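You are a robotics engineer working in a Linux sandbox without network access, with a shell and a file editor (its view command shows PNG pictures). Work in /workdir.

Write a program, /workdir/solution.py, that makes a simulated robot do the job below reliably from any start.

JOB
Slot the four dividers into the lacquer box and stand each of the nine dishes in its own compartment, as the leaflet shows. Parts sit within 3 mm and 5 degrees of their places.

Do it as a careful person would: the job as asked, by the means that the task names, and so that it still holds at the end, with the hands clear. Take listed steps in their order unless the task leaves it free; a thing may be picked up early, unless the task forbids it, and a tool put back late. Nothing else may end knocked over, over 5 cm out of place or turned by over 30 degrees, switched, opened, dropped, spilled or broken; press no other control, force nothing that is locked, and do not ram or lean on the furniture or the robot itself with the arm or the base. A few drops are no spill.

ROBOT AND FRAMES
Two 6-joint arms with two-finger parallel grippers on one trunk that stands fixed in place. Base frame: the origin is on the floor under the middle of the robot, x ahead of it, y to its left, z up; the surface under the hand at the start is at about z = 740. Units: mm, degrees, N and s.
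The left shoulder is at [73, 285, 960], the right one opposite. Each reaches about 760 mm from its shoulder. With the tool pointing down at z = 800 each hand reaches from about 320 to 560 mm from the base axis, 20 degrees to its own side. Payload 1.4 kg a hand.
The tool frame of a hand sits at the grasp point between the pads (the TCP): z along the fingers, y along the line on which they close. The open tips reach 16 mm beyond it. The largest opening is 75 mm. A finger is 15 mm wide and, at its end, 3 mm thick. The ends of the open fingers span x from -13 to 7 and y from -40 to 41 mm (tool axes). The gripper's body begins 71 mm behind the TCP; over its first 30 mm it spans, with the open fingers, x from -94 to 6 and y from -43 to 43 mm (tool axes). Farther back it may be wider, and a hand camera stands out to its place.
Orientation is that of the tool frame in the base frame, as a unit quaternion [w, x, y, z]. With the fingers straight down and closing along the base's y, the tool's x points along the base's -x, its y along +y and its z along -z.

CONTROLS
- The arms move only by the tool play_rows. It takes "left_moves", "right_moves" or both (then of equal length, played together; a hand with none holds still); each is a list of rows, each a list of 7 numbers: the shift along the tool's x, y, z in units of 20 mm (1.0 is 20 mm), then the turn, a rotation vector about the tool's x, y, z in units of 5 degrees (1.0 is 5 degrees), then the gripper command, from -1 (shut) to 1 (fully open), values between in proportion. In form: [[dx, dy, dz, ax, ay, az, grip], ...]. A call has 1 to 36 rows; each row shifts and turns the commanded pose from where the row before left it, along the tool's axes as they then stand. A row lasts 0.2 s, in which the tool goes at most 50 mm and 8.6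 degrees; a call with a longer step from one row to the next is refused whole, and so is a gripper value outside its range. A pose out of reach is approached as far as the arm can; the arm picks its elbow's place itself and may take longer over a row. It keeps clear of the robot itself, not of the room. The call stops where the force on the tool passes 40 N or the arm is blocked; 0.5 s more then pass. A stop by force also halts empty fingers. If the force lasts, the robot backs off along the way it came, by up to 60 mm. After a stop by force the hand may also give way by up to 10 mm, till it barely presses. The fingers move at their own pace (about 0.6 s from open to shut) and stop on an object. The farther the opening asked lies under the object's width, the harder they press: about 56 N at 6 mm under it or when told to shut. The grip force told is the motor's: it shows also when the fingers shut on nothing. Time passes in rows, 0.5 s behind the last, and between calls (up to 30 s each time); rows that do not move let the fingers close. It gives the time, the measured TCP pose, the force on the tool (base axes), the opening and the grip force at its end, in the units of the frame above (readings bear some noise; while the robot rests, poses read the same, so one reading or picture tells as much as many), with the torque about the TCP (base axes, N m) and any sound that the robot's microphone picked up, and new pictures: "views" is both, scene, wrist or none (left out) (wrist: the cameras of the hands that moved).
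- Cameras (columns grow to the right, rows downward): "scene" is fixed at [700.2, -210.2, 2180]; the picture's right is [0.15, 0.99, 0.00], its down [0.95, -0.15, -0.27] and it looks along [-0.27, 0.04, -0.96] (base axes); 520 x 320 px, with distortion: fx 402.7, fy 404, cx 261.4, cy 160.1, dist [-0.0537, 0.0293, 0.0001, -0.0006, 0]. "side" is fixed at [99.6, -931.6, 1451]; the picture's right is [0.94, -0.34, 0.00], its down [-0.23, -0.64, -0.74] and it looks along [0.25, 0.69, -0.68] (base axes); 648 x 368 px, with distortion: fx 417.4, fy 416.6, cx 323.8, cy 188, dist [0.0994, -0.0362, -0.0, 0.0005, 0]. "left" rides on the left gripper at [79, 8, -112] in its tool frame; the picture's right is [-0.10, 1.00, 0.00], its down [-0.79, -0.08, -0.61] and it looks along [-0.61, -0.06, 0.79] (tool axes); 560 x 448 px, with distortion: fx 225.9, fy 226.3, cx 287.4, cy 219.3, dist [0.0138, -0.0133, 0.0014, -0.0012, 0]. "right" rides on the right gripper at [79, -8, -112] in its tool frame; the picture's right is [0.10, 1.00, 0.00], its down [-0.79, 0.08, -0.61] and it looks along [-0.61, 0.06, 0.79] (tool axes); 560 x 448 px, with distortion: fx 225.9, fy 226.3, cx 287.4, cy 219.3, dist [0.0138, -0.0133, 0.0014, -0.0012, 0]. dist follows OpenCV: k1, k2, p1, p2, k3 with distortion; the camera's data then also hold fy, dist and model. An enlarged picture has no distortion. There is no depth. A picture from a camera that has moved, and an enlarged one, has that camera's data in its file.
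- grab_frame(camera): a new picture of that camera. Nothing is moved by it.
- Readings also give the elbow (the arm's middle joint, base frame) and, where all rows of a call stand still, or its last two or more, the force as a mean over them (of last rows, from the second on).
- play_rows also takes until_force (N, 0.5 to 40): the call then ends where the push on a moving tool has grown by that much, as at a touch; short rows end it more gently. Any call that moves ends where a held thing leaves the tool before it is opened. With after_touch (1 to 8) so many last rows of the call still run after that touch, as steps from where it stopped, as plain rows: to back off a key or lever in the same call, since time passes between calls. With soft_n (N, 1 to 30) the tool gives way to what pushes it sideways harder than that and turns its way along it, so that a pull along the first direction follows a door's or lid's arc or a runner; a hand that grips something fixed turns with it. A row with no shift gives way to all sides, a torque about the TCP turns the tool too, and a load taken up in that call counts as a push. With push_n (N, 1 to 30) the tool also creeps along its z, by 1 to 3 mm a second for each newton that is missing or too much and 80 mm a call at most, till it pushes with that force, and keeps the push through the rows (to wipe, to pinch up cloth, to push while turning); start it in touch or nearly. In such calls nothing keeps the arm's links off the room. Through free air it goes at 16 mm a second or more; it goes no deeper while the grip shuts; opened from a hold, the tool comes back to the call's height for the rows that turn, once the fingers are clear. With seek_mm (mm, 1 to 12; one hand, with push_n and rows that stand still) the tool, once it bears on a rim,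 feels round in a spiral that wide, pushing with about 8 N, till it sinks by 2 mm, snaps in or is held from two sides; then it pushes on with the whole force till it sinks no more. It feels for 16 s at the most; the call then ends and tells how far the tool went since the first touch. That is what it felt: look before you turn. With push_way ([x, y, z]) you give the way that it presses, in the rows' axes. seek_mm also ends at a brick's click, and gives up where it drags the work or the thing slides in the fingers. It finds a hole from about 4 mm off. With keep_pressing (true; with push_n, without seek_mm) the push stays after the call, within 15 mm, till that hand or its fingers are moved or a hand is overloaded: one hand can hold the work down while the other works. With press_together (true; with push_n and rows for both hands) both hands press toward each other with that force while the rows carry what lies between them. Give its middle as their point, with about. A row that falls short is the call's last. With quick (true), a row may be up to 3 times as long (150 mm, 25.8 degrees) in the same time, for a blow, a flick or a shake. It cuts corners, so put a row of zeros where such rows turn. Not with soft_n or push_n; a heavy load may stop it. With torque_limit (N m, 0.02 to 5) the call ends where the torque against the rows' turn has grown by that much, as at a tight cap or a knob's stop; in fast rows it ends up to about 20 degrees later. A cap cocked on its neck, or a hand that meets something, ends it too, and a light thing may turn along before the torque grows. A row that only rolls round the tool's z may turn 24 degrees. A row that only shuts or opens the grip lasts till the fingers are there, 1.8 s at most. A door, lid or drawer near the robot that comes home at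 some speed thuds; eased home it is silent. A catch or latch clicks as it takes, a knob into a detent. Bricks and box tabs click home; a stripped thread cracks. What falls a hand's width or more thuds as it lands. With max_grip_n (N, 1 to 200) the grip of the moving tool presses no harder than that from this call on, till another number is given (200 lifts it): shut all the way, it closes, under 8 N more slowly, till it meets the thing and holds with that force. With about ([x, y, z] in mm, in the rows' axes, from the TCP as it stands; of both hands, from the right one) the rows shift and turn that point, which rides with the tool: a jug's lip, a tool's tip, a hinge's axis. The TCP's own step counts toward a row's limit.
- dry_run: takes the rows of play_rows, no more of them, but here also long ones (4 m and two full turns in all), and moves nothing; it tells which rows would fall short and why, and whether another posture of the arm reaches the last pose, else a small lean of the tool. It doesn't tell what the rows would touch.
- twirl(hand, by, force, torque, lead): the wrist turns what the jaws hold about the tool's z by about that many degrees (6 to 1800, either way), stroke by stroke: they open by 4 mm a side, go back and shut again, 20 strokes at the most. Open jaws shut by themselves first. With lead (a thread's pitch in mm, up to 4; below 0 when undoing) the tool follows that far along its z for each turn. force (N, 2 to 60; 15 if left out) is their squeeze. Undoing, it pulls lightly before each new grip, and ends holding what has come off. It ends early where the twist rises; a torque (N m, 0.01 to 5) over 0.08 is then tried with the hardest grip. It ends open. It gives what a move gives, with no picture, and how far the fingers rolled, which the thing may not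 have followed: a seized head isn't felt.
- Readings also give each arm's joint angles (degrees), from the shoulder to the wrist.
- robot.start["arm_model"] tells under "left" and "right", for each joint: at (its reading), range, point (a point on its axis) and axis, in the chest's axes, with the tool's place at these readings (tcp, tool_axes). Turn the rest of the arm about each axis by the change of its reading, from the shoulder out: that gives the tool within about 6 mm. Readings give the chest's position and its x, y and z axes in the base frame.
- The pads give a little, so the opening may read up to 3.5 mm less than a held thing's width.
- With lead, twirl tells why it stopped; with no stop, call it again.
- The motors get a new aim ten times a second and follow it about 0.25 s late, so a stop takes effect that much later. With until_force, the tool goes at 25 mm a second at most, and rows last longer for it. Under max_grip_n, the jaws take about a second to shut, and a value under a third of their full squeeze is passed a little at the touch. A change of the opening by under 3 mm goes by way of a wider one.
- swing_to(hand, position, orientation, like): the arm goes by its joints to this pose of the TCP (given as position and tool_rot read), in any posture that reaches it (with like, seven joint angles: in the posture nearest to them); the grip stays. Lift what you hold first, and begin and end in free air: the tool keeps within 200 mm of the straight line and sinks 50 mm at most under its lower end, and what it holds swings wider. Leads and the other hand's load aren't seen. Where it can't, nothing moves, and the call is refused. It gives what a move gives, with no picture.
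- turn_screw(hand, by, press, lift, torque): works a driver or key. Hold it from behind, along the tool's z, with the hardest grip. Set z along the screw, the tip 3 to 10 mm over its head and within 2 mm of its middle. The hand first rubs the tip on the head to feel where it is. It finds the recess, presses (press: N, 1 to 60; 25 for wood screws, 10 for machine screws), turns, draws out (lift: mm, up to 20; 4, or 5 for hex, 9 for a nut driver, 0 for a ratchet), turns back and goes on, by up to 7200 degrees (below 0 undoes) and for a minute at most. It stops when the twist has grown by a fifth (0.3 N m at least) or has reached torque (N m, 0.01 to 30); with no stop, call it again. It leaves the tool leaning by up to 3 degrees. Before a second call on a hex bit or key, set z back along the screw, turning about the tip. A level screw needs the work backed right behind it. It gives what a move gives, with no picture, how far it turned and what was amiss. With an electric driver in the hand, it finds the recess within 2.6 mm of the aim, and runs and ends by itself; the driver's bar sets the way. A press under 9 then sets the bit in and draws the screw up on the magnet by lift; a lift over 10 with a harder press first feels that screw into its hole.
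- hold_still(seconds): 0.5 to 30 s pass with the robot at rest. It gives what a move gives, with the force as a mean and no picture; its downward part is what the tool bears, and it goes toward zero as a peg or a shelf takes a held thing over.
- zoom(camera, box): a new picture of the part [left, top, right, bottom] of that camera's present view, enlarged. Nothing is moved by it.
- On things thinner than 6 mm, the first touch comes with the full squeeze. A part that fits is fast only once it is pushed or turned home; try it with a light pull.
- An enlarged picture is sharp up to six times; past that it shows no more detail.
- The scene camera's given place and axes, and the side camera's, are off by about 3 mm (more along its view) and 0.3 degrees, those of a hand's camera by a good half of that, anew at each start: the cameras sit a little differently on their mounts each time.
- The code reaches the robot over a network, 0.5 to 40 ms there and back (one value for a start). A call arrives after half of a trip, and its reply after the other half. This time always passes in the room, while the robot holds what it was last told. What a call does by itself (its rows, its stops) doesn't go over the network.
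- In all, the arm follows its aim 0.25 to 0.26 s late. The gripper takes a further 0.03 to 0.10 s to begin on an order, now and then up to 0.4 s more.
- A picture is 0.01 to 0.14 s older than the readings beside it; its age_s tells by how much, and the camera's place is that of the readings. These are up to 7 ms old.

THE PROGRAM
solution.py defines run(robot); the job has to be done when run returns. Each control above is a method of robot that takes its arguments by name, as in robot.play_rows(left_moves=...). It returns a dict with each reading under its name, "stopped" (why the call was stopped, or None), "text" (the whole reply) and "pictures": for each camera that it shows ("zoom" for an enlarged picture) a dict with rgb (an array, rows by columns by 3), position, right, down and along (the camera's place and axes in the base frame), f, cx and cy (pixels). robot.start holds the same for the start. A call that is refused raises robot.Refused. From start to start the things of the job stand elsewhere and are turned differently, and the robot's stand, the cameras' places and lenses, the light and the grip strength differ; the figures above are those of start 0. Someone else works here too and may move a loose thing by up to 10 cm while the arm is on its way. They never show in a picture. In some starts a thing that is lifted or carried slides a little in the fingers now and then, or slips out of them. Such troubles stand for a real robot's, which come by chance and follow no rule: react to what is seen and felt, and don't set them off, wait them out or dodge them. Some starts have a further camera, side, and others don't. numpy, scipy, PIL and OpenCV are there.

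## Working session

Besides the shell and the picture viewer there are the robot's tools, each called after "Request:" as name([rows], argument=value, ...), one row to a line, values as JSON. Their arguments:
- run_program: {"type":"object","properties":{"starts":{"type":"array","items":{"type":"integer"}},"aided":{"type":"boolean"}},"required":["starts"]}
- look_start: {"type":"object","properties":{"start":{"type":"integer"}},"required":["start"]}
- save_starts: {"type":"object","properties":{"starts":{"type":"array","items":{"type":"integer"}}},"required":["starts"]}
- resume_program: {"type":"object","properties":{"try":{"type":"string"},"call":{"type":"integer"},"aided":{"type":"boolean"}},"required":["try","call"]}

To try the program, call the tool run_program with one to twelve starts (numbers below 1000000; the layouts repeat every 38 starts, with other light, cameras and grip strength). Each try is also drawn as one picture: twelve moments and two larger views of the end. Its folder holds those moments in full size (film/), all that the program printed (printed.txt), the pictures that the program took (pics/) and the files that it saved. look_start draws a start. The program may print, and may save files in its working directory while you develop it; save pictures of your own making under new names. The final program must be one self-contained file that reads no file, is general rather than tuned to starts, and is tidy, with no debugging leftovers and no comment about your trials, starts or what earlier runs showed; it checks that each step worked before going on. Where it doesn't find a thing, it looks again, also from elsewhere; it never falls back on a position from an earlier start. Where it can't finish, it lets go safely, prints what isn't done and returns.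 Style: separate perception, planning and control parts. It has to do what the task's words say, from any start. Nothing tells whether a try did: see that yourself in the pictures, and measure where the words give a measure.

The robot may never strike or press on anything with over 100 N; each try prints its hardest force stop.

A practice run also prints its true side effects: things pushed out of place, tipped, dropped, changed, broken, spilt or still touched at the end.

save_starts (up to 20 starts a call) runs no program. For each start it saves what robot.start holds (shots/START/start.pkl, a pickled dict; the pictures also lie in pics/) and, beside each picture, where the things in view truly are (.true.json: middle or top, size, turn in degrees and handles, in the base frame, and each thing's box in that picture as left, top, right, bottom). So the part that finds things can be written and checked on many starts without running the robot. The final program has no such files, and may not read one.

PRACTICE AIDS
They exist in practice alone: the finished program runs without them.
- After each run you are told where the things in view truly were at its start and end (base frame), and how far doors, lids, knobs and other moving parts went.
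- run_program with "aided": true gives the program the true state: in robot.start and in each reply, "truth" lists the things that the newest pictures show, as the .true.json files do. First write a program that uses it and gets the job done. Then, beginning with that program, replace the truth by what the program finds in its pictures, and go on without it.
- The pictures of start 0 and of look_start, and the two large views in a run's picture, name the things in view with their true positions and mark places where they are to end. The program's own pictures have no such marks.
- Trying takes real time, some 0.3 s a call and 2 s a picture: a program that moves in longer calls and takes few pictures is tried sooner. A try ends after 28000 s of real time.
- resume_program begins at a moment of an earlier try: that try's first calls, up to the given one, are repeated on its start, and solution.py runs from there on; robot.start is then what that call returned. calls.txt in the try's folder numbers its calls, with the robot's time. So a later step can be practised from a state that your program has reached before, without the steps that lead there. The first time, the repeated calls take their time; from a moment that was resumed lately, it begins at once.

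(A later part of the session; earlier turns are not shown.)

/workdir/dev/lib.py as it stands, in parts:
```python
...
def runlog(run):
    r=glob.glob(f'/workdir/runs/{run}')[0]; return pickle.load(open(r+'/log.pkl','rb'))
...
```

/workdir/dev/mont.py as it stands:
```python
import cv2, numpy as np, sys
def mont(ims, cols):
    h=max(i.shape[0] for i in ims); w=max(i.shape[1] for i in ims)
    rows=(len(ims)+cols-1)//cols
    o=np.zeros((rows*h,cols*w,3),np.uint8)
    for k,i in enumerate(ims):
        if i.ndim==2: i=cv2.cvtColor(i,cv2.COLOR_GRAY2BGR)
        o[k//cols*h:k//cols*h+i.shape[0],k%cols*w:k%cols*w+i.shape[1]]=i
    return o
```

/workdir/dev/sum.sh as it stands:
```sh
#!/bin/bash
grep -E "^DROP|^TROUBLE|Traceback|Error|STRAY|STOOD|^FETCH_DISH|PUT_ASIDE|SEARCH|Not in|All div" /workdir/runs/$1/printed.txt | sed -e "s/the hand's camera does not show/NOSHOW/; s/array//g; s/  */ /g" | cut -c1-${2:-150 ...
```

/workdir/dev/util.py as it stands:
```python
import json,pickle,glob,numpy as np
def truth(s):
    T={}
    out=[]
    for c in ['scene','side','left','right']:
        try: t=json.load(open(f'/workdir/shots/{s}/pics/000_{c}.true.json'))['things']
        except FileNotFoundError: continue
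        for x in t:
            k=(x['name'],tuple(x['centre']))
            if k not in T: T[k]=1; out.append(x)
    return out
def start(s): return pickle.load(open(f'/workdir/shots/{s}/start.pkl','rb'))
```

Request:
run_program(starts=[148,158,127,128,129,130,131,132,133,134,135,136])

```text
start 148: the program ran to its end; ended at 1185 s after 646 calls; force stops 0; side effects: none; picture: runs/045_start148/film.png
truly, at the start (base frame, mm): lacquer box middle [506.0, -43.0, 755.0], turned 97.0 degrees; plain divider middle [515.0, 260.0, 755.0], turned 0.0 degrees; black divider middle [515.0, 310.0, 755.0], turned 0.0 degrees; plain divider middle [515.0, 160.0, 755.0], turned 0.0 degrees; black divider middle [515.0, 210.0, 755.0], turned 0.0 degrees; black bean dish middle [501.0, -520.0, 760.0], turned 141.0 degrees; egg roll dish middle [615.0, -296.0, 764.0], turned -40.0 degrees; kelp roll dish middle [520.0, -376.0, 764.0], turned 115.0 degrees; fish cake dish middle [753.0, -517.0, 760.0], turned -84.0 degrees; prawn dish middle [330.0, -236.0, 762.0], turned -156.0 degrees; chestnut dish middle [716.0, -403.0, 760.0], turned 166.0 degrees; lotus root dish middle [362.0, -489.0, 760.0], turned 17.0 degrees; salmon roe dish middle [515.0, -243.0, 764.0], turned 169.0 degrees; carrot dish middle [330.0, -367.0, 762.0], turned 117.0 degrees; serving tray middle [515.0, -325.0, 746.0], turned -90.0 degrees; divider tray middle [515.0, 235.0, 746.0], turned -90.0 degrees
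truly, at the end (base frame, mm): lacquer box middle [506.0, -42.0, 755.0], turned 97.0 degrees; plain divider middle [545.0, -38.0, 758.0], turned -83.0 degrees; black divider middle [511.0, -82.0, 758.0], turned 7.0 degrees; plain divider middle [467.0, -47.0, 758.0], turned -83.0 degrees; black divider middle [502.0, -3.0, 758.0], turned 7.0 degrees; black bean dish middle [576.0, 45.0, 767.0], turned -139.0 degrees; egg roll dish middle [584.0, -33.0, 767.0], turned 1.0 degrees; kelp roll dish middle [594.0, -111.0, 767.0], turned 166.0 degrees; fish cake dish middle [498.0, 37.0, 767.0], turned -5.0 degrees; prawn dish middle [507.0, -43.0, 767.0], turned -118.0 degrees; chestnut dish middle [516.0, -120.0, 767.0], turned -153.0 degrees; lotus root dish middle [418.0, 27.0, 767.0], turned 96.0 degrees; salmon roe dish middle [427.0, -52.0, 767.0], turned -172.0 degrees; carrot dish middle [436.0, -130.0, 767.0], turned -174.0 degrees

start 158: the program ran to its end; ended at 1460 s after 789 calls; force stops 0; side effects: none; picture: runs/045_start158/film.png
truly, at the start (base frame, mm): lacquer box middle [415.0, -40.0, 755.0], turned -94.0 degrees; plain divider middle [465.0, 268.0, 755.0], turned 2.0 degrees; black divider middle [463.0, 318.0, 755.0], turned 2.0 degrees; plain divider middle [469.0, 168.0, 755.0], turned 2.0 degrees; black divider middle [467.0, 218.0, 755.0], turned 2.0 degrees; black bean dish middle [370.0, -228.0, 764.0], turned -57.0 degrees; egg roll dish middle [522.0, -230.0, 764.0], turned 175.0 degrees; kelp roll dish middle [466.0, -554.0, 760.0], turned -168.0 degrees; fish cake dish middle [390.0, -520.0, 760.0], turned -80.0 degrees; prawn dish middle [562.0, -348.0, 764.0], turned 174.0 degrees; chestnut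 dish middle [448.0, -333.0, 764.0], turned -20.0 degrees; lotus root dish middle [661.0, -533.0, 760.0], turned 26.0 degrees; salmon roe dish middle [366.0, -332.0, 764.0], turned 49.0 degrees; carrot dish middle [779.0, -320.0, 760.0], turned -56.0 degrees; divider tray middle [466.0, 243.0, 746.0], turned -88.0 degrees; serving tray middle [465.0, -325.0, 746.0], turned -90.0 degrees
truly, at the end (base frame, mm): lacquer box middle [415.0, -40.0, 755.0], turned -94.0 degrees; plain divider middle [454.0, -43.0, 758.0], turned -94.0 degrees; black divider middle [412.0, -79.0, 758.0], turned -4.0 degrees; plain divider middle [376.0, -37.0, 758.0], turned -95.0 degrees; black divider middle [418.0, 0.0, 758.0], turned -4.0 degrees; black bean dish middle [500.0, 33.0, 767.0], turned -29.0 degrees; egg roll dish middle [495.0, -47.0, 767.0], turned -166.0 degrees; kelp roll dish middle [487.0, -125.0, 767.0], turned -100.0 degrees; fish cake dish middle [421.0, 38.0, 767.0], turned -10.0 degrees; prawn dish middle [414.0, -40.0, 767.0], turned -135.0 degrees; chestnut dish middle [408.0, -119.0, 767.0], turned 28.0 degrees; lotus root dish middle [342.0, 44.0, 767.0], turned -13.0 degrees; salmon roe dish middle [337.0, -34.0, 767.0], turned 98.0 degrees; carrot dish middle [331.0, -113.0, 767.0], turned -18.0 degrees; divider tray middle [466.0, 244.0, 746.0], turned -88.0 degrees

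start 127: the program ran to its end; ended at 967 s after 537 calls; force stops 0; side effects: none; picture: runs/045_start127/film.png
truly, at the start (base frame, mm): lacquer box middle [363.0, -40.0, 755.0], turned -90.0 degrees; plain divider middle [420.0, 269.0, 755.0], turned -1.0 degrees; black divider middle [421.0, 319.0, 755.0], turned -1.0 degrees; plain divider middle [419.0, 169.0, 755.0], turned -1.0 degrees; black divider middle [420.0, 219.0, 755.0], turned -1.0 degrees; black bean dish middle [415.0, -407.0, 764.0], turned -90.0 degrees; egg roll dish middle [544.0, -148.0, 760.0], turned -71.0 degrees; kelp roll dish middle [291.0, -342.0, 764.0], turned 15.0 degrees; fish cake dish middle [515.0, -255.0, 764.0], turned -156.0 degrees; prawn dish middle [285.0, -238.0, 764.0], turned -32.0 degrees; chestnut dish middle [497.0, -517.0, 760.0], turned 3.0 degrees; lotus root dish middle [326.0, -422.0, 764.0], turned 67.0 degrees; salmon roe dish middle [408.0, -328.0, 764.0], turned 127.0 degrees; carrot dish middle [540.0, -405.0, 764.0], turned -168.0 degrees; serving tray middle [415.0, -325.0, 746.0], turned -90.0 degrees; divider tray middle [420.0, 244.0, 746.0], turned -91.0 degrees
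truly, at the end (base frame, mm): lacquer box middle [318.0, -26.0, 755.0], turned -87.0 degrees; plain divider middle [357.0, -24.0, 758.0], turned -87.0 degrees; black divider middle [319.0, -66.0, 758.0], turned 3.0 degrees; plain divider middle [278.0, -28.0, 758.0], turned -87.0 degrees; black divider middle [317.0, 14.0, 758.0], turned 3.0 degrees; black bean dish middle [395.0, 57.0, 767.0], turned 4.0 degrees; egg roll dish middle [398.0, -22.0, 767.0], turned 163.0 degrees; kelp roll dish middle [401.0, -101.0, 767.0], turned 105.0 degrees; fish cake dish middle [315.0, 52.0, 767.0], turned -106.0 degrees; prawn dish middle [318.0, -26.0, 767.0], turned -27.0 degrees; chestnut dish middle [322.0, -104.0, 767.0], turned 83.0 degrees; lotus root dish middle [236.0, 47.0, 767.0], turned 158.0 degrees; salmon roe dish middle [240.0, -30.0, 767.0], turned -163.0 degrees; carrot dish middle [243.0, -108.0, 767.0], turned 173.0 degrees; divider tray middle [420.0, 244.0, 746.0], turned -91.0 degrees

start 128: the program ran to its end; ended at 765 s after 415 calls; force stops 0; side effects: none; picture: runs/045_start128/film.png
truly, at the start (base frame, mm): lacquer box middle [423.0, 49.0, 755.0], turned -91.0 degrees; plain divider middle [465.0, 360.0, 755.0], turned 0.0 degrees; black divider middle [465.0, 410.0, 755.0], turned 0.0 degrees; plain divider middle [465.0, 260.0, 755.0], turned 0.0 degrees; black divider middle [465.0, 310.0, 755.0], turned 0.0 degrees; black bean dish middle [422.0, -404.0, 760.0], turned -100.0 degrees; egg roll dish middle [596.0, 31.0, 760.0], turned -4.0 degrees; kelp roll dish middle [627.0, -408.0, 760.0], turned -147.0 degrees; fish cake dish middle [509.0, -317.0, 764.0], turned -165.0 degrees; prawn dish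 middle [565.0, -230.0, 764.0], turned 104.0 degrees; chestnut dish middle [280.0, -192.0, 762.0], turned -38.0 degrees; lotus root dish middle [260.0, -294.0, 760.0], turned 178.0 degrees; salmon roe dish middle [465.0, -143.0, 764.0], turned 169.0 degrees; carrot dish middle [424.0, -238.0, 764.0], turned -58.0 degrees; divider tray middle [465.0, 335.0, 746.0], turned -90.0 degrees; serving tray middle [465.0, -225.0, 746.0], turned -90.0 degrees
truly, at the end (base frame, mm): lacquer box middle [423.0, 50.0, 755.0], turned -91.0 degrees; plain divider middle [462.0, 49.0, 758.0], turned -91.0 degrees; black divider middle [423.0, 89.0, 758.0], turned -1.0 degrees; plain divider middle [383.0, 50.0, 758.0], turned -91.0 degrees; black divider middle [422.0, 10.0, 758.0], turned -1.0 degrees; black bean dish middle [504.0, 127.0, 767.0], turned -41.0 degrees; egg roll dish middle [501.0, 49.0, 767.0], turned -13.0 degrees; kelp roll dish middle [502.0, -30.0, 767.0], turned -97.0 degrees; fish cake dish middle [423.0, 128.0, 767.0], turned -116.0 degrees; prawn dish middle [423.0, 48.0, 767.0], turned 134.0 degrees; chestnut dish middle [422.0, -30.0, 767.0], turned -48.0 degrees; lotus root dish middle [345.0, 130.0, 767.0], turned -52.0 degrees; salmon roe dish middle [344.0, 50.0, 767.0], turned -170.0 degrees; carrot dish middle [342.0, -29.0, 767.0], turned -28.0 degrees; divider tray middle [465.0, 335.0, 746.0], turned -90.0 degrees

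start 129: the program ran to its end; ended at 745 s after 409 calls; force stops 0; side effects: none; picture: runs/045_start129/film.png
truly, at the start (base frame, mm): lacquer box middle [346.0, -47.0, 755.0], turned 87.0 degrees; plain divider middle [358.0, 270.0, 755.0], turned -5.0 degrees; black divider middle [362.0, 320.0, 755.0], turned -5.0 degrees; plain divider middle [350.0, 171.0, 755.0], turned -5.0 degrees; black divider middle [354.0, 221.0, 755.0], turned -5.0 degrees; black bean dish middle [365.0, -407.0, 764.0], turned -90.0 degrees; egg roll dish middle [545.0, -468.0, 760.0], turned 86.0 degrees; kelp roll dish middle [372.0, -322.0, 764.0], turned -101.0 degrees; fish cake dish middle [368.0, -498.0, 760.0], turned -156.0 degrees; prawn dish middle [269.0, -229.0, 764.0], turned 110.0 degrees; chestnut dish middle [177.0, -268.0, 760.0], turned 84.0 degrees; lotus root dish middle [228.0, -489.0, 760.0], turned -57.0 degrees; salmon roe dish middle [497.0, -268.0, 765.0], turned 59.0 degrees; carrot dish middle [467.0, -349.0, 764.0], turned -111.0 degrees; serving tray middle [365.0, -325.0, 746.0], turned -90.0 degrees; divider tray middle [356.0, 245.0, 746.0], turned -95.0 degrees
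truly, at the end (base frame, mm): lacquer box middle [346.0, -47.0, 755.0], turned 87.0 degrees; plain divider middle [386.0, -49.0, 758.0], turned -93.0 degrees; black divider middle [344.0, -86.0, 758.0], turned -3.0 degrees; plain divider middle [307.0, -45.0, 758.0], turned -93.0 degrees; black divider middle [348.0, -7.0, 758.0], turned -3.0 degrees; black bean dish middle [430.0, 28.0, 767.0], turned -20.0 degrees; egg roll dish middle [425.0, -52.0, 767.0], turned 144.0 degrees; kelp roll dish middle [421.0, -130.0, 767.0], turned -52.0 degrees; fish cake dish middle [351.0, 32.0, 767.0], turned -76.0 degrees; prawn dish middle [346.0, -47.0, 767.0], turned 98.0 degrees; chestnut dish middle [342.0, -127.0, 767.0], turned 136.0 degrees; lotus root dish middle [272.0, 35.0, 767.0], turned 3.0 degrees; salmon roe dish middle [268.0, -41.0, 767.0], turned 79.0 degrees; carrot dish middle [263.0, -121.0, 767.0], turned -51.0 degrees; divider tray middle [356.0, 245.0, 746.0], turned -95.0 degrees

start 130: the program ran to its end; ended at 747 s after 411 calls; force stops 0; side effects: none; picture: runs/045_start130/film.png
truly, at the start (base frame, mm): lacquer box middle [371.0, -45.0, 755.0], turned -92.0 degrees; plain divider middle [396.0, 265.0, 755.0], turned 7.0 degrees; black divider middle [390.0, 314.0, 755.0], turned 7.0 degrees; plain divider middle [408.0, 165.0, 755.0], turned 7.0 degrees; black divider middle [402.0, 215.0, 755.0], turned 7.0 degrees; black bean dish middle [587.0, -501.0, 760.0], turned 106.0 degrees; egg roll dish middle [515.0, -243.0, 764.0], turned -53.0 degrees; kelp roll dish middle [314.0, -354.0, 764.0], turned -74.0 degrees; fish cake dish middle [388.0, -526.0, 760.0], turned -65.0 degrees; prawn dish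 middle [230.0, -308.0, 762.0], turned 4.0 degrees; chestnut dish middle [339.0, -236.0, 764.0], turned 106.0 degrees; lotus root dish middle [404.0, -416.0, 764.0], turned 166.0 degrees; salmon roe dish middle [489.0, -406.0, 764.0], turned -6.0 degrees; carrot dish middle [434.0, -268.0, 764.0], turned 95.0 degrees; serving tray middle [415.0, -325.0, 746.0], turned -90.0 degrees; divider tray middle [399.0, 240.0, 746.0], turned -83.0 degrees
truly, at the end (base frame, mm): lacquer box middle [324.0, -57.0, 755.0], turned -93.0 degrees; plain divider middle [364.0, -59.0, 758.0], turned -93.0 degrees; black divider middle [322.0, -96.0, 758.0], turned -3.0 degrees; plain divider middle [285.0, -55.0, 758.0], turned -93.0 degrees; black divider middle [326.0, -17.0, 758.0], turned -3.0 degrees; black bean dish middle [408.0, 17.0, 767.0], turned 165.0 degrees; egg roll dish middle [404.0, -60.0, 767.0], turned -24.0 degrees; kelp roll dish middle [400.0, -140.0, 767.0], turned -34.0 degrees; fish cake dish middle [329.0, 21.0, 767.0], turned 6.0 degrees; prawn dish middle [326.0, -57.0, 767.0], turned 24.0 degrees; chestnut dish middle [320.0, -137.0, 767.0], turned 147.0 degrees; lotus root dish middle [250.0, 26.0, 767.0], turned -143.0 degrees; salmon roe dish middle [245.0, -52.0, 767.0], turned -36.0 degrees; carrot dish middle [242.0, -133.0, 767.0], turned 55.0 degrees; divider tray middle [399.0, 240.0, 746.0], turned -83.0 degrees

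start 131: the program ran to its end; ended at 1054 s after 661 calls; force stops 0; side effects: osechi lotus root is still touched; picture: runs/045_start131/film.png
truly, at the start (base frame, mm): lacquer box middle [461.0, 47.0, 755.0], turned -87.0 degrees; plain divider middle [511.0, 368.0, 755.0], turned -8.0 degrees; black divider middle [518.0, 417.0, 755.0], turned -8.0 degrees; plain divider middle [498.0, 269.0, 755.0], turned -8.0 degrees; black divider middle [505.0, 318.0, 755.0], turned -8.0 degrees; black bean dish middle [491.0, -275.0, 764.0], turned 148.0 degrees; egg roll dish middle [649.0, 0.0, 760.0], turned 107.0 degrees; kelp roll dish middle [609.0, -406.0, 760.0], turned -163.0 degrees; fish cake dish middle [700.0, -252.0, 762.0], turned -42.0 degrees; prawn dish middle [330.0, -302.0, 762.0], turned 96.0 degrees; chestnut dish middle [598.0, -300.0, 764.0], turned 28.0 degrees; lotus root dish middle [403.0, -193.0, 764.0], turned 116.0 degrees; salmon roe dish middle [615.0, -193.0, 764.0], turned 93.0 degrees; carrot dish middle [474.0, -139.0, 764.0], turned 64.0 degrees; divider tray middle [508.0, 343.0, 746.0], turned -98.0 degrees; serving tray middle [515.0, -225.0, 746.0], turned -90.0 degrees
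truly, at the end (base frame, mm): lacquer box middle [461.0, 48.0, 755.0], turned -87.0 degrees; plain divider middle [422.0, 46.0, 758.0], turned -87.0 degrees; black divider middle [459.0, 87.0, 758.0], turned 3.0 degrees; plain divider middle [500.0, 50.0, 758.0], turned -87.0 degrees; black divider middle [463.0, 8.0, 758.0], turned 3.0 degrees; black bean dish middle [537.0, 132.0, 767.0], turned -151.0 degrees; egg roll dish middle [541.0, 53.0, 767.0], turned 126.0 degrees; kelp roll dish middle [542.0, -28.0, 767.0], turned -103.0 degrees; fish cake dish middle [458.0, 128.0, 767.0], turned 6.0 degrees; prawn dish middle [460.0, 49.0, 767.0], turned -134.0 degrees; chestnut dish middle [464.0, -31.0, 767.0], turned 77.0 degrees; lotus root dish middle [375.0, 144.0, 848.0], turned -35.0 degrees; salmon roe dish middle [615.0, -193.0, 764.0], turned 93.0 degrees; carrot dish middle [474.0, -139.0, 764.0], turned 64.0 degrees; divider tray middle [508.0, 343.0, 746.0], turned -98.0 degrees; serving tray middle [515.0, -225.0, 746.0], turned -90.0 degrees

start 132: the program ran to its end; ended at 1008 s after 562 calls; force stops 0; side effects: none; picture: runs/045_start132/film.png
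truly, at the start (base frame, mm): lacquer box middle [360.0, -39.0, 755.0], turned -88.0 degrees; plain divider middle [415.0, 260.0, 755.0], turned 0.0 degrees; black divider middle [415.0, 310.0, 755.0], turned 0.0 degrees; plain divider middle [415.0, 160.0, 755.0], turned 0.0 degrees; black divider middle [415.0, 210.0, 755.0], turned 0.0 degrees; black bean dish middle [440.0, -520.0, 760.0], turned -49.0 degrees; egg roll dish middle [723.0, -335.0, 760.0], turned 7.0 degrees; kelp roll dish middle [315.0, -325.0, 764.0], turned -16.0 degrees; fish cake dish middle [443.0, -412.0, 764.0], turned 121.0 degrees; prawn dish middle [230.0, -246.0, 762.0], turned -7.0 degrees; chestnut dish middle [515.0, -325.0, 764.0], turned 95.0 degrees; lotus root dish middle [325.0, -517.0, 760.0], turned 2.0 degrees; salmon roe dish middle [326.0, -231.0, 764.0], turned -37.0 degrees; carrot dish middle [423.0, -285.0, 764.0], turned -174.0 degrees; serving tray middle [415.0, -325.0, 746.0], turned -90.0 degrees; divider tray middle [415.0, 235.0, 746.0], turned -90.0 degrees
truly, at the end (base frame, mm): lacquer box middle [444.0, -49.0, 755.0], turned -89.0 degrees; plain divider middle [483.0, -48.0, 758.0], turned -89.0 degrees; black divider middle [443.0, -9.0, 758.0], turned 1.0 degrees; plain divider middle [404.0, -49.0, 758.0], turned -89.0 degrees; black divider middle [444.0, -89.0, 758.0], turned 1.0 degrees; black bean dish middle [523.0, 30.0, 767.0], turned 21.0 degrees; egg roll dish middle [524.0, -47.0, 767.0], turned 48.0 degrees; kelp roll dish middle [524.0, -127.0, 767.0], turned 3.0 degrees; fish cake dish middle [443.0, 30.0, 767.0], turned -168.0 degrees; prawn dish middle [444.0, -48.0, 767.0], turned 62.0 degrees; chestnut dish middle [444.0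, -128.0, 767.0], turned 147.0 degrees; lotus root dish middle [363.0, 28.0, 767.0], turned 93.0 degrees; salmon roe dish middle [365.0, -49.0, 767.0], turned 3.0 degrees; carrot dish middle [365.0, -131.0, 767.0], turned -161.0 degrees; divider tray middle [415.0, 235.0, 746.0], turned -90.0 degrees

start 133: the program ran to its end; ended at 834 s after 459 calls; force stops 0; side effects: none; picture: runs/045_start133/film.png
truly, at the start (base frame, mm): lacquer box middle [399.0, -31.0, 755.0], turned -90.0 degrees; plain divider middle [465.0, 260.0, 755.0], turned 0.0 degrees; black divider middle [465.0, 310.0, 755.0], turned 0.0 degrees; plain divider middle [465.0, 160.0, 755.0], turned 0.0 degrees; black divider middle [465.0, 210.0, 755.0], turned 0.0 degrees; black bean dish middle [465.0, -407.0, 764.0], turned -90.0 degrees; egg roll dish middle [589.0, -323.0, 764.0], turned 94.0 degrees; kelp roll dish middle [343.0, -357.0, 764.0], turned 44.0 degrees; fish cake dish middle [565.0, -407.0, 764.0], turned 21.0 degrees; prawn dish middle [325.0, -526.0, 760.0], turned -26.0 degrees; chestnut dish middle [380.0, -275.0, 764.0], turned 0.0 degrees; lotus root dish middle [537.0, -562.0, 760.0], turned 19.0 degrees; salmon roe dish middle [508.0, -231.0, 764.0], turned 155.0 degrees; carrot dish middle [587.0, -16.0, 760.0], turned -74.0 degrees; divider tray middle [465.0, 235.0, 746.0], turned -90.0 degrees; serving tray middle [465.0, -325.0, 746.0], turned -90.0 degrees
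truly, at the end (base frame, mm): lacquer box middle [399.0, -31.0, 755.0], turned -90.0 degrees; plain divider middle [438.0, -31.0, 758.0], turned -90.0 degrees; black divider middle [398.0, -70.0, 758.0], turned 0.0 degrees; plain divider middle [359.0, -31.0, 758.0], turned -90.0 degrees; black divider middle [398.0, 9.0, 758.0], turned 0.0 degrees; black bean dish middle [477.0, 48.0, 767.0], turned -29.0 degrees; egg roll dish middle [478.0, -31.0, 767.0], turned 134.0 degrees; kelp roll dish middle [477.0, -110.0, 767.0], turned 97.0 degrees; fish cake dish middle [400.0, 48.0, 767.0], turned 82.0 degrees; prawn dish middle [399.0, -33.0, 767.0], turned 74.0 degrees; chestnut dish middle [399.0, -110.0, 767.0], turned -19.0 degrees; lotus root dish middle [320.0, 48.0, 767.0], turned 84.0 degrees; salmon roe dish middle [321.0, -31.0, 767.0], turned -156.0 degrees; carrot dish middle [321.0, -110.0, 767.0], turned -94.0 degrees; divider tray middle [465.0, 235.0, 746.0], turned -90.0 degrees

start 134: the program ran to its end; ended at 897 s after 500 calls; force stops 0; side effects: none; picture: runs/045_start134/film.png
truly, at the start (base frame, mm): lacquer box middle [361.0, -103.0, 755.0], turned -90.0 degrees; plain divider middle [406.0, 219.0, 755.0], turned -4.0 degrees; black divider middle [409.0, 269.0, 755.0], turned -4.0 degrees; plain divider middle [399.0, 119.0, 755.0], turned -4.0 degrees; black divider middle [402.0, 169.0, 755.0], turned -4.0 degrees; black bean dish middle [403.0, -603.0, 760.0], turned 156.0 degrees; egg roll dish middle [537.0, -89.0, 760.0], turned -14.0 degrees; kelp roll dish middle [286.0, -404.0, 764.0], turned -85.0 degrees; fish cake dish middle [496.0, -400.0, 764.0], turned -157.0 degrees; prawn dish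 middle [490.0, -288.0, 764.0], turned -110.0 degrees; chestnut dish middle [685.0, -374.0, 760.0], turned -132.0 degrees; lotus root dish middle [533.0, -564.0, 760.0], turned -115.0 degrees; salmon roe dish middle [338.0, -302.0, 764.0], turned 94.0 degrees; carrot dish middle [415.0, -375.0, 764.0], turned -154.0 degrees; divider tray middle [404.0, 194.0, 746.0], turned -94.0 degrees; serving tray middle [415.0, -375.0, 746.0], turned -90.0 degrees
truly, at the end (base frame, mm): lacquer box middle [351.0, -126.0, 755.0], turned -91.0 degrees; plain divider middle [311.0, -126.0, 758.0], turned -91.0 degrees; black divider middle [351.0, -87.0, 758.0], turned -1.0 degrees; plain divider middle [390.0, -127.0, 758.0], turned -91.0 degrees; black divider middle [350.0, -166.0, 758.0], turned -1.0 degrees; black bean dish middle [432.0, -49.0, 767.0], turned -129.0 degrees; egg roll dish middle [430.0, -128.0, 767.0], turned 6.0 degrees; kelp roll dish middle [429.0, -206.0, 767.0], turned -4.0 degrees; fish cake dish middle [352.0, -48.0, 767.0], turned -111.0 degrees; prawn dish middle [351.0, -127.0, 767.0], turned -50.0 degrees; chestnut dish middle [350.0, -205.0, 767.0], turned 178.0 degrees; lotus root dish middle [273.0, -46.0, 767.0], turned -35.0 degrees; salmon roe dish middle [272.0, -125.0, 767.0], turned 134.0 degrees; carrot dish middle [270.0, -205.0, 767.0], turned -95.0 degrees; divider tray middle [401.0, 163.0, 746.0], turned -101.0 degrees; serving tray middle [415.0, -376.0, 746.0], turned -90.0 degrees

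start 135: the program ran to its end; ended at 779 s after 427 calls; force stops 0; side effects: none; picture: runs/045_start135/film.png
truly, at the start (base frame, mm): lacquer box middle [302.0, -49.0, 755.0], turned -89.0 degrees; plain divider middle [365.0, 260.0, 755.0], turned 0.0 degrees; black divider middle [365.0, 310.0, 755.0], turned 0.0 degrees; plain divider middle [365.0, 160.0, 755.0], turned 0.0 degrees; black divider middle [365.0, 210.0, 755.0], turned 0.0 degrees; black bean dish middle [276.0, -408.0, 764.0], turned 11.0 degrees; egg roll dish middle [380.0, -241.0, 764.0], turned 44.0 degrees; kelp roll dish middle [307.0, -537.0, 760.0], turned -100.0 degrees; fish cake dish middle [489.0, -423.0, 764.0], turned 47.0 degrees; prawn dish middle [235.0, -313.0, 764.0], turned -161.0 degrees; chestnut dish middle [477.0, -97.0, 760.0], turned 108.0 degrees; lotus root dish middle [507.0, -539.0, 760.0], turned 14.0 degrees; salmon roe dish middle [491.0, -13.0, 760.0], turned -147.0 degrees; carrot dish middle [383.0, -381.0, 764.0], turned -29.0 degrees; serving tray middle [365.0, -325.0, 746.0], turned -90.0 degrees; divider tray middle [365.0, 235.0, 746.0], turned -90.0 degrees
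truly, at the end (base frame, mm): lacquer box middle [301.0, -48.0, 755.0], turned -89.0 degrees; plain divider middle [341.0, -48.0, 758.0], turned -89.0 degrees; black divider middle [303.0, -88.0, 758.0], turned 1.0 degrees; plain divider middle [262.0, -50.0, 758.0], turned -89.0 degrees; black divider middle [301.0, -9.0, 758.0], turned 1.0 degrees; black bean dish middle [378.0, 32.0, 767.0], turned 121.0 degrees; egg roll dish middle [381.0, -46.0, 767.0], turned 92.0 degrees; kelp roll dish middle [382.0, -126.0, 767.0], turned 1.0 degrees; fish cake dish middle [301.0, 29.0, 767.0], turned 117.0 degrees; prawn dish middle [303.0, -49.0, 767.0], turned -129.0 degrees; chestnut dish middle [303.0, -128.0, 767.0], turned 159.0 degrees; lotus root dish middle [223.0, 29.0, 767.0], turned 176.0 degrees; salmon roe dish middle [222.0, -50.0, 767.0], turned 46.0 degrees; carrot dish middle [225.0, -129.0, 767.0], turned -48.0 degrees; divider tray middle [365.0, 235.0, 746.0], turned -90.0 degrees; serving tray middle [365.0, -325.0, 746.0], turned -90.0 degrees

start 136: the program ran to its end; ended at 765 s after 435 calls; force stops 0; side effects: none; picture: runs/045_start136/film.png
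truly, at the start (base frame, mm): lacquer box middle [532.0, 1.0, 755.0], turned -90.0 degrees; plain divider middle [565.0, 310.0, 755.0], turned 0.0 degrees; black divider middle [565.0, 360.0, 755.0], turned 0.0 degrees; plain divider middle [565.0, 210.0, 755.0], turned 0.0 degrees; black divider middle [565.0, 260.0, 755.0], turned 0.0 degrees; black bean dish middle [604.0, -471.0, 760.0], turned 4.0 degrees; egg roll dish middle [665.0, -193.0, 764.0], turned -53.0 degrees; kelp roll dish middle [465.0, -275.0, 764.0], turned -16.0 degrees; fish cake dish middle [693.0, -476.0, 760.0], turned 93.0 degrees; prawn dish middle [456.0, -178.0, 764.0], turned -156.0 degrees; chestnut dish middle [483.0, -351.0, 764.0], turned 87.0 degrees; lotus root dish middle [380.0, -297.0, 762.0], turned 175.0 degrees; salmon roe dish middle [477.0, -444.0, 760.0], turned -12.0 degrees; carrot dish middle [579.0, -284.0, 764.0], turned -100.0 degrees; serving tray middle [565.0, -275.0, 746.0], turned -90.0 degrees; divider tray middle [565.0, 285.0, 746.0], turned -90.0 degrees
truly, at the end (base frame, mm): lacquer box middle [532.0, 1.0, 755.0], turned -90.0 degrees; plain divider middle [492.0, 1.0, 758.0], turned -90.0 degrees; black divider middle [531.0, 40.0, 758.0], turned 0.0 degrees; plain divider middle [571.0, 1.0, 758.0], turned -90.0 degrees; black divider middle [531.0, -39.0, 758.0], turned 0.0 degrees; black bean dish middle [612.0, 81.0, 767.0], turned 34.0 degrees; egg roll dish middle [611.0, 1.0, 767.0], turned -23.0 degrees; kelp roll dish middle [611.0, -78.0, 767.0], turned 14.0 degrees; fish cake dish middle [531.0, 79.0, 767.0], turned 143.0 degrees; prawn dish middle [531.0, 1.0, 767.0], turned -135.0 degrees; chestnut dish middle [532.0, -79.0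, 767.0], turned 136.0 degrees; lotus root dish middle [453.0, 80.0, 767.0], turned -146.0 degrees; salmon roe dish middle [452.0, 0.0, 767.0], turned 38.0 degrees; carrot dish middle [453.0, -79.0, 767.0], turned -60.0 degrees
```

```bash
cd /workdir/dev; cat > ov.sh <<'E'
cd /workdir/dev; python3 ov.py $1 | sed 's/PLAI[0-9]* + PLAI[0-9]* + BLAC[0-9]* + BLAC[0-9]* +/++++/; s/All dividers and dishes are in their places/OK/' | sed -E 's/[A-Z]{3,4} ?[0-9]+ =([01]\.[0-9]) /. /g' | cut -c1-${2:-520}
E
bash ov.sh 045; cd ..; dev/sum.sh 045_start131 130 | tail -22 | head -12
```

```text
045_start127 <c26 nosee box> <c28 nosee box> <c30 nosee box> ++++ BLAC204 =2.0 BLAC224 =2.5 BLAC245 =2.7 BLAC262 <c272 right row 10 SLIP [395. 54. 834.] 17.2> . EGG318 <c328 right row 12 SLIP [ 545. -150. 828.] 20.5> EGG355 =3.7 . . . . . LOTU467 =2.0 . . OK.
045_start128 ++++ . EGG212 =2.1 . . . . CHES313 =2.1 . . . . OK.
045_start129 ++++ BLAC184 + . . . . . . . . . OK.
045_start130 <c30 nosee box> <c32 nosee box> <c34 nosee box> ++++ . EGG234 =2.6 . . . . . . . . OK.
045_start131 ++++ . EGG197 =3.5 . . . . . LOTU326 <c334 right row 20 SLIP [377. 118. 832.] 25.7> LOTU360 <c374 fingers missed lotus root dish> LOTU399 <c407 nosee lotus root dish> <c411 nosee lotus root dish> <c426 nosee lotus root dish> <c427 nosee lotus root dish> <c442 nosee lotus root dish> <c443 nosee lotus root dish> <c456 there is no place within reach for lotus root dish> <c471 nosee lotus root dish> <c472 nosee lotus root dish> <c488 nosee lotus root dish> <c489 nosee lotus root dish> <c504 nosee lotus roo
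045_start132 <c30 nosee box> <c32 nosee box> <c34 nosee box> ++++ BLAC219 =3.8 . . KELP295 <c302 right row 13 SLIP [ 318. -323. 828.] 20.4> . . . . . . CARR433 <c449 nosee carrot dish> <c473 nosee carrot dish> <c497 nosee carrot dish> . OK.
045_start133 ++++ . EGG224 =3.0 . KELP261 <c269 right row 11 SLIP [ 438. -271. 825.] 21.1> . . . . LOTU364 =2.2 . . . OK.
045_start134 PLAI66 + PLAI95 - + BLAC147 + BLAC188 <c201 nosee box> <c223 black divider does not go into its slot> BLAC236 + . EGG284 =2.0 . . . . . LOTU403 =2.3 . . . OK.
045_start135 PLAI57 + PLAI84 + BLAC114 + BLAC146 - + . EGG213 =2.0 EGG231 =3.0 . . . . . . . . OK.
045_start136 PLAI63 <c65 nosee plain divider> PLAI78 <c80 nosee plain divider> PLAI93 <c95 nosee plain divider> PLAI108 <c110 nosee plain divider> PLAI123 - + PLAI174 + BLAC207 + BLAC232 + . . . . . . . . . OK.
045_start148 ++++ + BLAC243 =2.7 BLAC263 =2.9 BLAC285 =2.8 . . . FISH367 FISH369 <c392 fingers do not get far enough round fish cake dish> FISH418 FISH420 =451.3 . . CHES478 =3.2 . LOTU519 =2.1 . SALM569 <c573 nosee salmon roe dish> . . OK.
045_start158 ++++ CARR183 CARR188 <c211 fingers do not get far enough round carrot dish> <c253 black divider does not come down beside carrot dish> - - <c308 black divider does not go into its slot> BLAC322 + <c377 right arm has no clear way> + - + BLAC485 =2.8 . EGG523 =3.5 . . . . . LOTU630 =6.1 LOTU657 =6.7 . . CARR742 =449.8 . OK.
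TROUBLE c550 NOSHOW the lotus root dish where it was [376. 126. 829.] 48.8
TROUBLE c566 NOSHOW the lotus root dish where it was [373. 126. 829.] 48.8
TROUBLE c567 NOSHOW the lotus root dish where it was [373. 126. 829.] 48.8
PUT_ASIDE
TROUBLE c580 there is no place within reach for the lotus root dish [218. 542. 978.] 48.8
TROUBLE c594 NOSHOW the lotus root dish where it was [373. 121. 828.] 48.8
TROUBLE c595 NOSHOW the lotus root dish where it was [373. 121. 828.] 48.8
TROUBLE c610 NOSHOW the lotus root dish where it was [373. 124. 828.] 48.8
TROUBLE c611 NOSHOW the lotus root dish where it was [373. 124. 828.] 48.8
TROUBLE c627 NOSHOW the lotus root dish where it was [379. 125. 829.] 48.8
TROUBLE c628 NOSHOW the lotus root dish where it was [379. 125. 829.] 48.8
PUT_ASIDE
```

```bash
cd /workdir; L=$(grep -n "TROUBLE c334" runs/045_start131/printed.txt | head -1 | cut -d: -f1); tail -n +${L:-1} runs/045_start131/printed.txt | tr -s ' ' | cut -c1-150 | grep -v " box 0\|Setback" | sed -E 's/step \[[^]]*\]//' | head -48; cd dev; python3 - <<'E'
from lib import *
L=runlog('045_start131')
print([(i,e['call']) for i,e in enumerate(L) if 334<e['call']<430 and e['wrist']])
E
```

```text
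TROUBLE c334 the right arm was stopped: stopped in row 20 (right hand): the held thing left the tool; the command [377. 118. 832.] 25.7
SURVEY #107 c347 box [459.34 47.32] 3.1 bars 0 + 4 dishes 9 placed 6 leaflet True |ches[-0.7 0.6] |egg [0.2 1.1] |blac[0.5 1.4] |lotu[ 24.9 -46.8] |fi
SEARCH_DISH lotus root c347
EXAMINE lotus root c357
 STRAY #109 lotus root [403.59 76.58 773. ] (array([413.51, 74.74, 778.52]), 33, array([-0.53, 0.11, 0.84])) None None
 PLAN spin 32 left lean 5 cost 6.3 firm 1 yaw -72 at [ 0. 0. 26.] via None
FETCH_DISH lotus root c360
 #110 c362 dish 0.57/139 [-0.99 -4.07 1.46 -3.97 1.61 -0.8 ]
 #110 c362 dish 0.55/139 [-0.31 -3.81 0.83 -3.78 1.67 -0.7 ]
 #110 c362 dish 0.54/140 [ 0.31 -3.55 1.88 -4.51 1.84 -0.71]
 #110 c362 dish 0.51/140 [-1.98 -3.64 0.25 -3.43 1.3 -1.37]
 #110 c362 dish 0.55/139 [-2.08 -2.69 -0.85 1.51 -3.21 -0.39]
 #110 c362 dish 0.39/140 [ 0.31 0.75 -0.15 1.71 -0.75 0.28]
 #110 c362 dish 0.54/140 [-0.45 -1.49 0.76 -4.24 1.91 -0.74]
 #110 c362 dish 0.41/160 [ 0.67 -1.51 0.9 -1.02 1.77 1.29]
 #110 c362 dish 0.53/140 [-3.7 0.04 -1.79 -1.09 0.61 -0.6 ]
  miss [12.78 -0.48 2.86 -0.1 -0.96 0.26] F [-1. -1. 1.]
  miss [12.71 -1.34 2.07 -0.71 -1.12 0.35] F [-1. 0. 1.]
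  miss [13.15 -1.32 1.66 -0.76 -1.17 0.36] F [-1. -0. 2.]
  miss [13.08 -1.31 1.31 -0.77 -1.15 0.29] F [-2. 0. 1.]
  miss [13.19 -1.33 1.1 -0.83 -1.03 0.24] F [-0. -2. 2.]
  miss [25.87 4.46 3.31 0.33 -5.16 1.2 ] F [-1. -3. 1.]
  miss [24.62 1.43 1.77 -0.17 -4.52 1.21] F [ 0. -3. 1.]
  miss [23.95 0.89 1.99 -0.43 -4.15 1.21] F [ 1. -3. 0.]
  miss [23.71 0.8 1.96 -0.62 -3.8 1.11] F [-1. -2. 1.]
  miss [23.26 -0.05 1.95 -0.21 -4.75 1.21] F [-0. -3. -1.]
 grip 0 -> 31.4
 grip 63.0 -> 63.4
TROUBLE c374 the fingers missed the lotus root dish [405. 47. 801.] 63.4
SURVEY #111 c387 box [459.53 47.75] 3.0 bars 0 + 4 dishes 9 placed 6 leaflet True |ches[-0.9 0.5] |blac[0.4 1.3] |egg [0. 1.1] |praw[-1.8 1.1] |fish[0
SEARCH_DISH lotus root c387
EXAMINE lotus root c397
 STRAY #113 lotus root [385.98 60.6 773. ] (array([385.26, 62.57, 774.71]), 63, array([ 0.06, -0.89, 0.46])) None None
 PLAN spin 50 left lean 25 cost 9.2 firm 1 yaw -59 at [ 0. 0. 26.] via None
FETCH_DISH lotus root c399
 #114 c401 dish 0.67/161 [ 3.33 0.28 3.6 -0.13 2.2 0.87]
 #114 c401 dish 0.71/164 [ 1.56 0.77 0.32 0.65 -3.11 -1.92]
 #114 c401 dish 0.71/164 [ 1.46 0.94 0.69 0.84 -2.76 -1.81]
 #114 c401 dish 0.65/161 [ 0.88 1.14 0.69 -0.47 3.08 1.82]
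 #114 c401 dish 0.72/164 [ 3.97 0.71 0.33 0.59 -3.01 -1.95]
 #114 c401 dish 0.71/164 [ 1.45 -1.65 0.16 0.55 -3.08 -2. ]
 #114 c401 dish 0.73/164 [ 1.66 3.17 0.47 0.7 -3.17 -1.94]
 #114 c401 dish 0.71/164 [ 1.72 0.55 -0.02 0.49 -3.59 -2.14]
 #114 c401 dish 0.72/162 [ 1.38 1.15 0.9 0.95 -2.32 -1.53]
  miss [-0.25 0.14 0.79 0.17 0.28 0.03] F [-1. 1. -0.]
  miss [-0.7 -0.97 1.14 -0.07 0.79 0.07] F [-4. 5. 1.]
 grip 0 -> 52.1
  miss [-1.29 -2.04 3.45 0.03 0.18 0.12] F [ 3. -3. -1.]
[(109, 360), (110, 362), (113, 399), (114, 401), (115, 407), (116, 408), (117, 411), (119, 426), (120, 427)]
```

```bash
cd /workdir && ls && wc -l src/*.py && ls dev | head -100
```

```text
dev
pics
runs
shots
solution.py
src
start0
   163 src/p0_base.py
   162 src/p1_edges.py
   156 src/p2_shapes.py
   270 src/p3_survey.py
   453 src/p4_plan.py
   204 src/p5_arm.py
   587 src/p6_job.py
  1995 total
a.png
b.png
bars.py
base0.py
build.py
cache
crop.py
drop.py
drop2.py
e.py
e1.py
e2.py
e3.py
ed.py
exp.py
exp1.py
exp2.py
exp3.py
exp4.py
exp_fine.py
far.py
fartest.py
g1.py
g2.py
g3.py
g4.py
k.py
kin0.py
lib.py
lint.py
m0.png
m12.png
m24.png
m36.png
mklooks.py
mont.py
o0.txt
o1.txt
ov.py
ov.sh
poses3.pkl
raketest.py
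resume.py
rk.sh
rows.npy
show.py
src_020
src_023
src_024
src_bak_2010
src_bak_2200
src_bak_2350
stretch.py
sum.sh
t1.py
t10.py
t11.py
t12.py
t13.py
t14.py
t15.py
t16.py
t17.py
t18.py
t2.py
t20.py
t21.py
t22.py
t23.py
t24.py
t25.py
t26.py
t3.py
t30.py
t31.py
t32.py
t33.py
t34.py
t35.py
t36.py
t37.py
t38.py
t39.py
t4.py
t40.py
t41.py
t42.py
t43.py
t44.py
t45.py
t46.py
t47.py
t48.py
t49.py
t5.py
t50.py
t51.py
t52.py
t53.py
```

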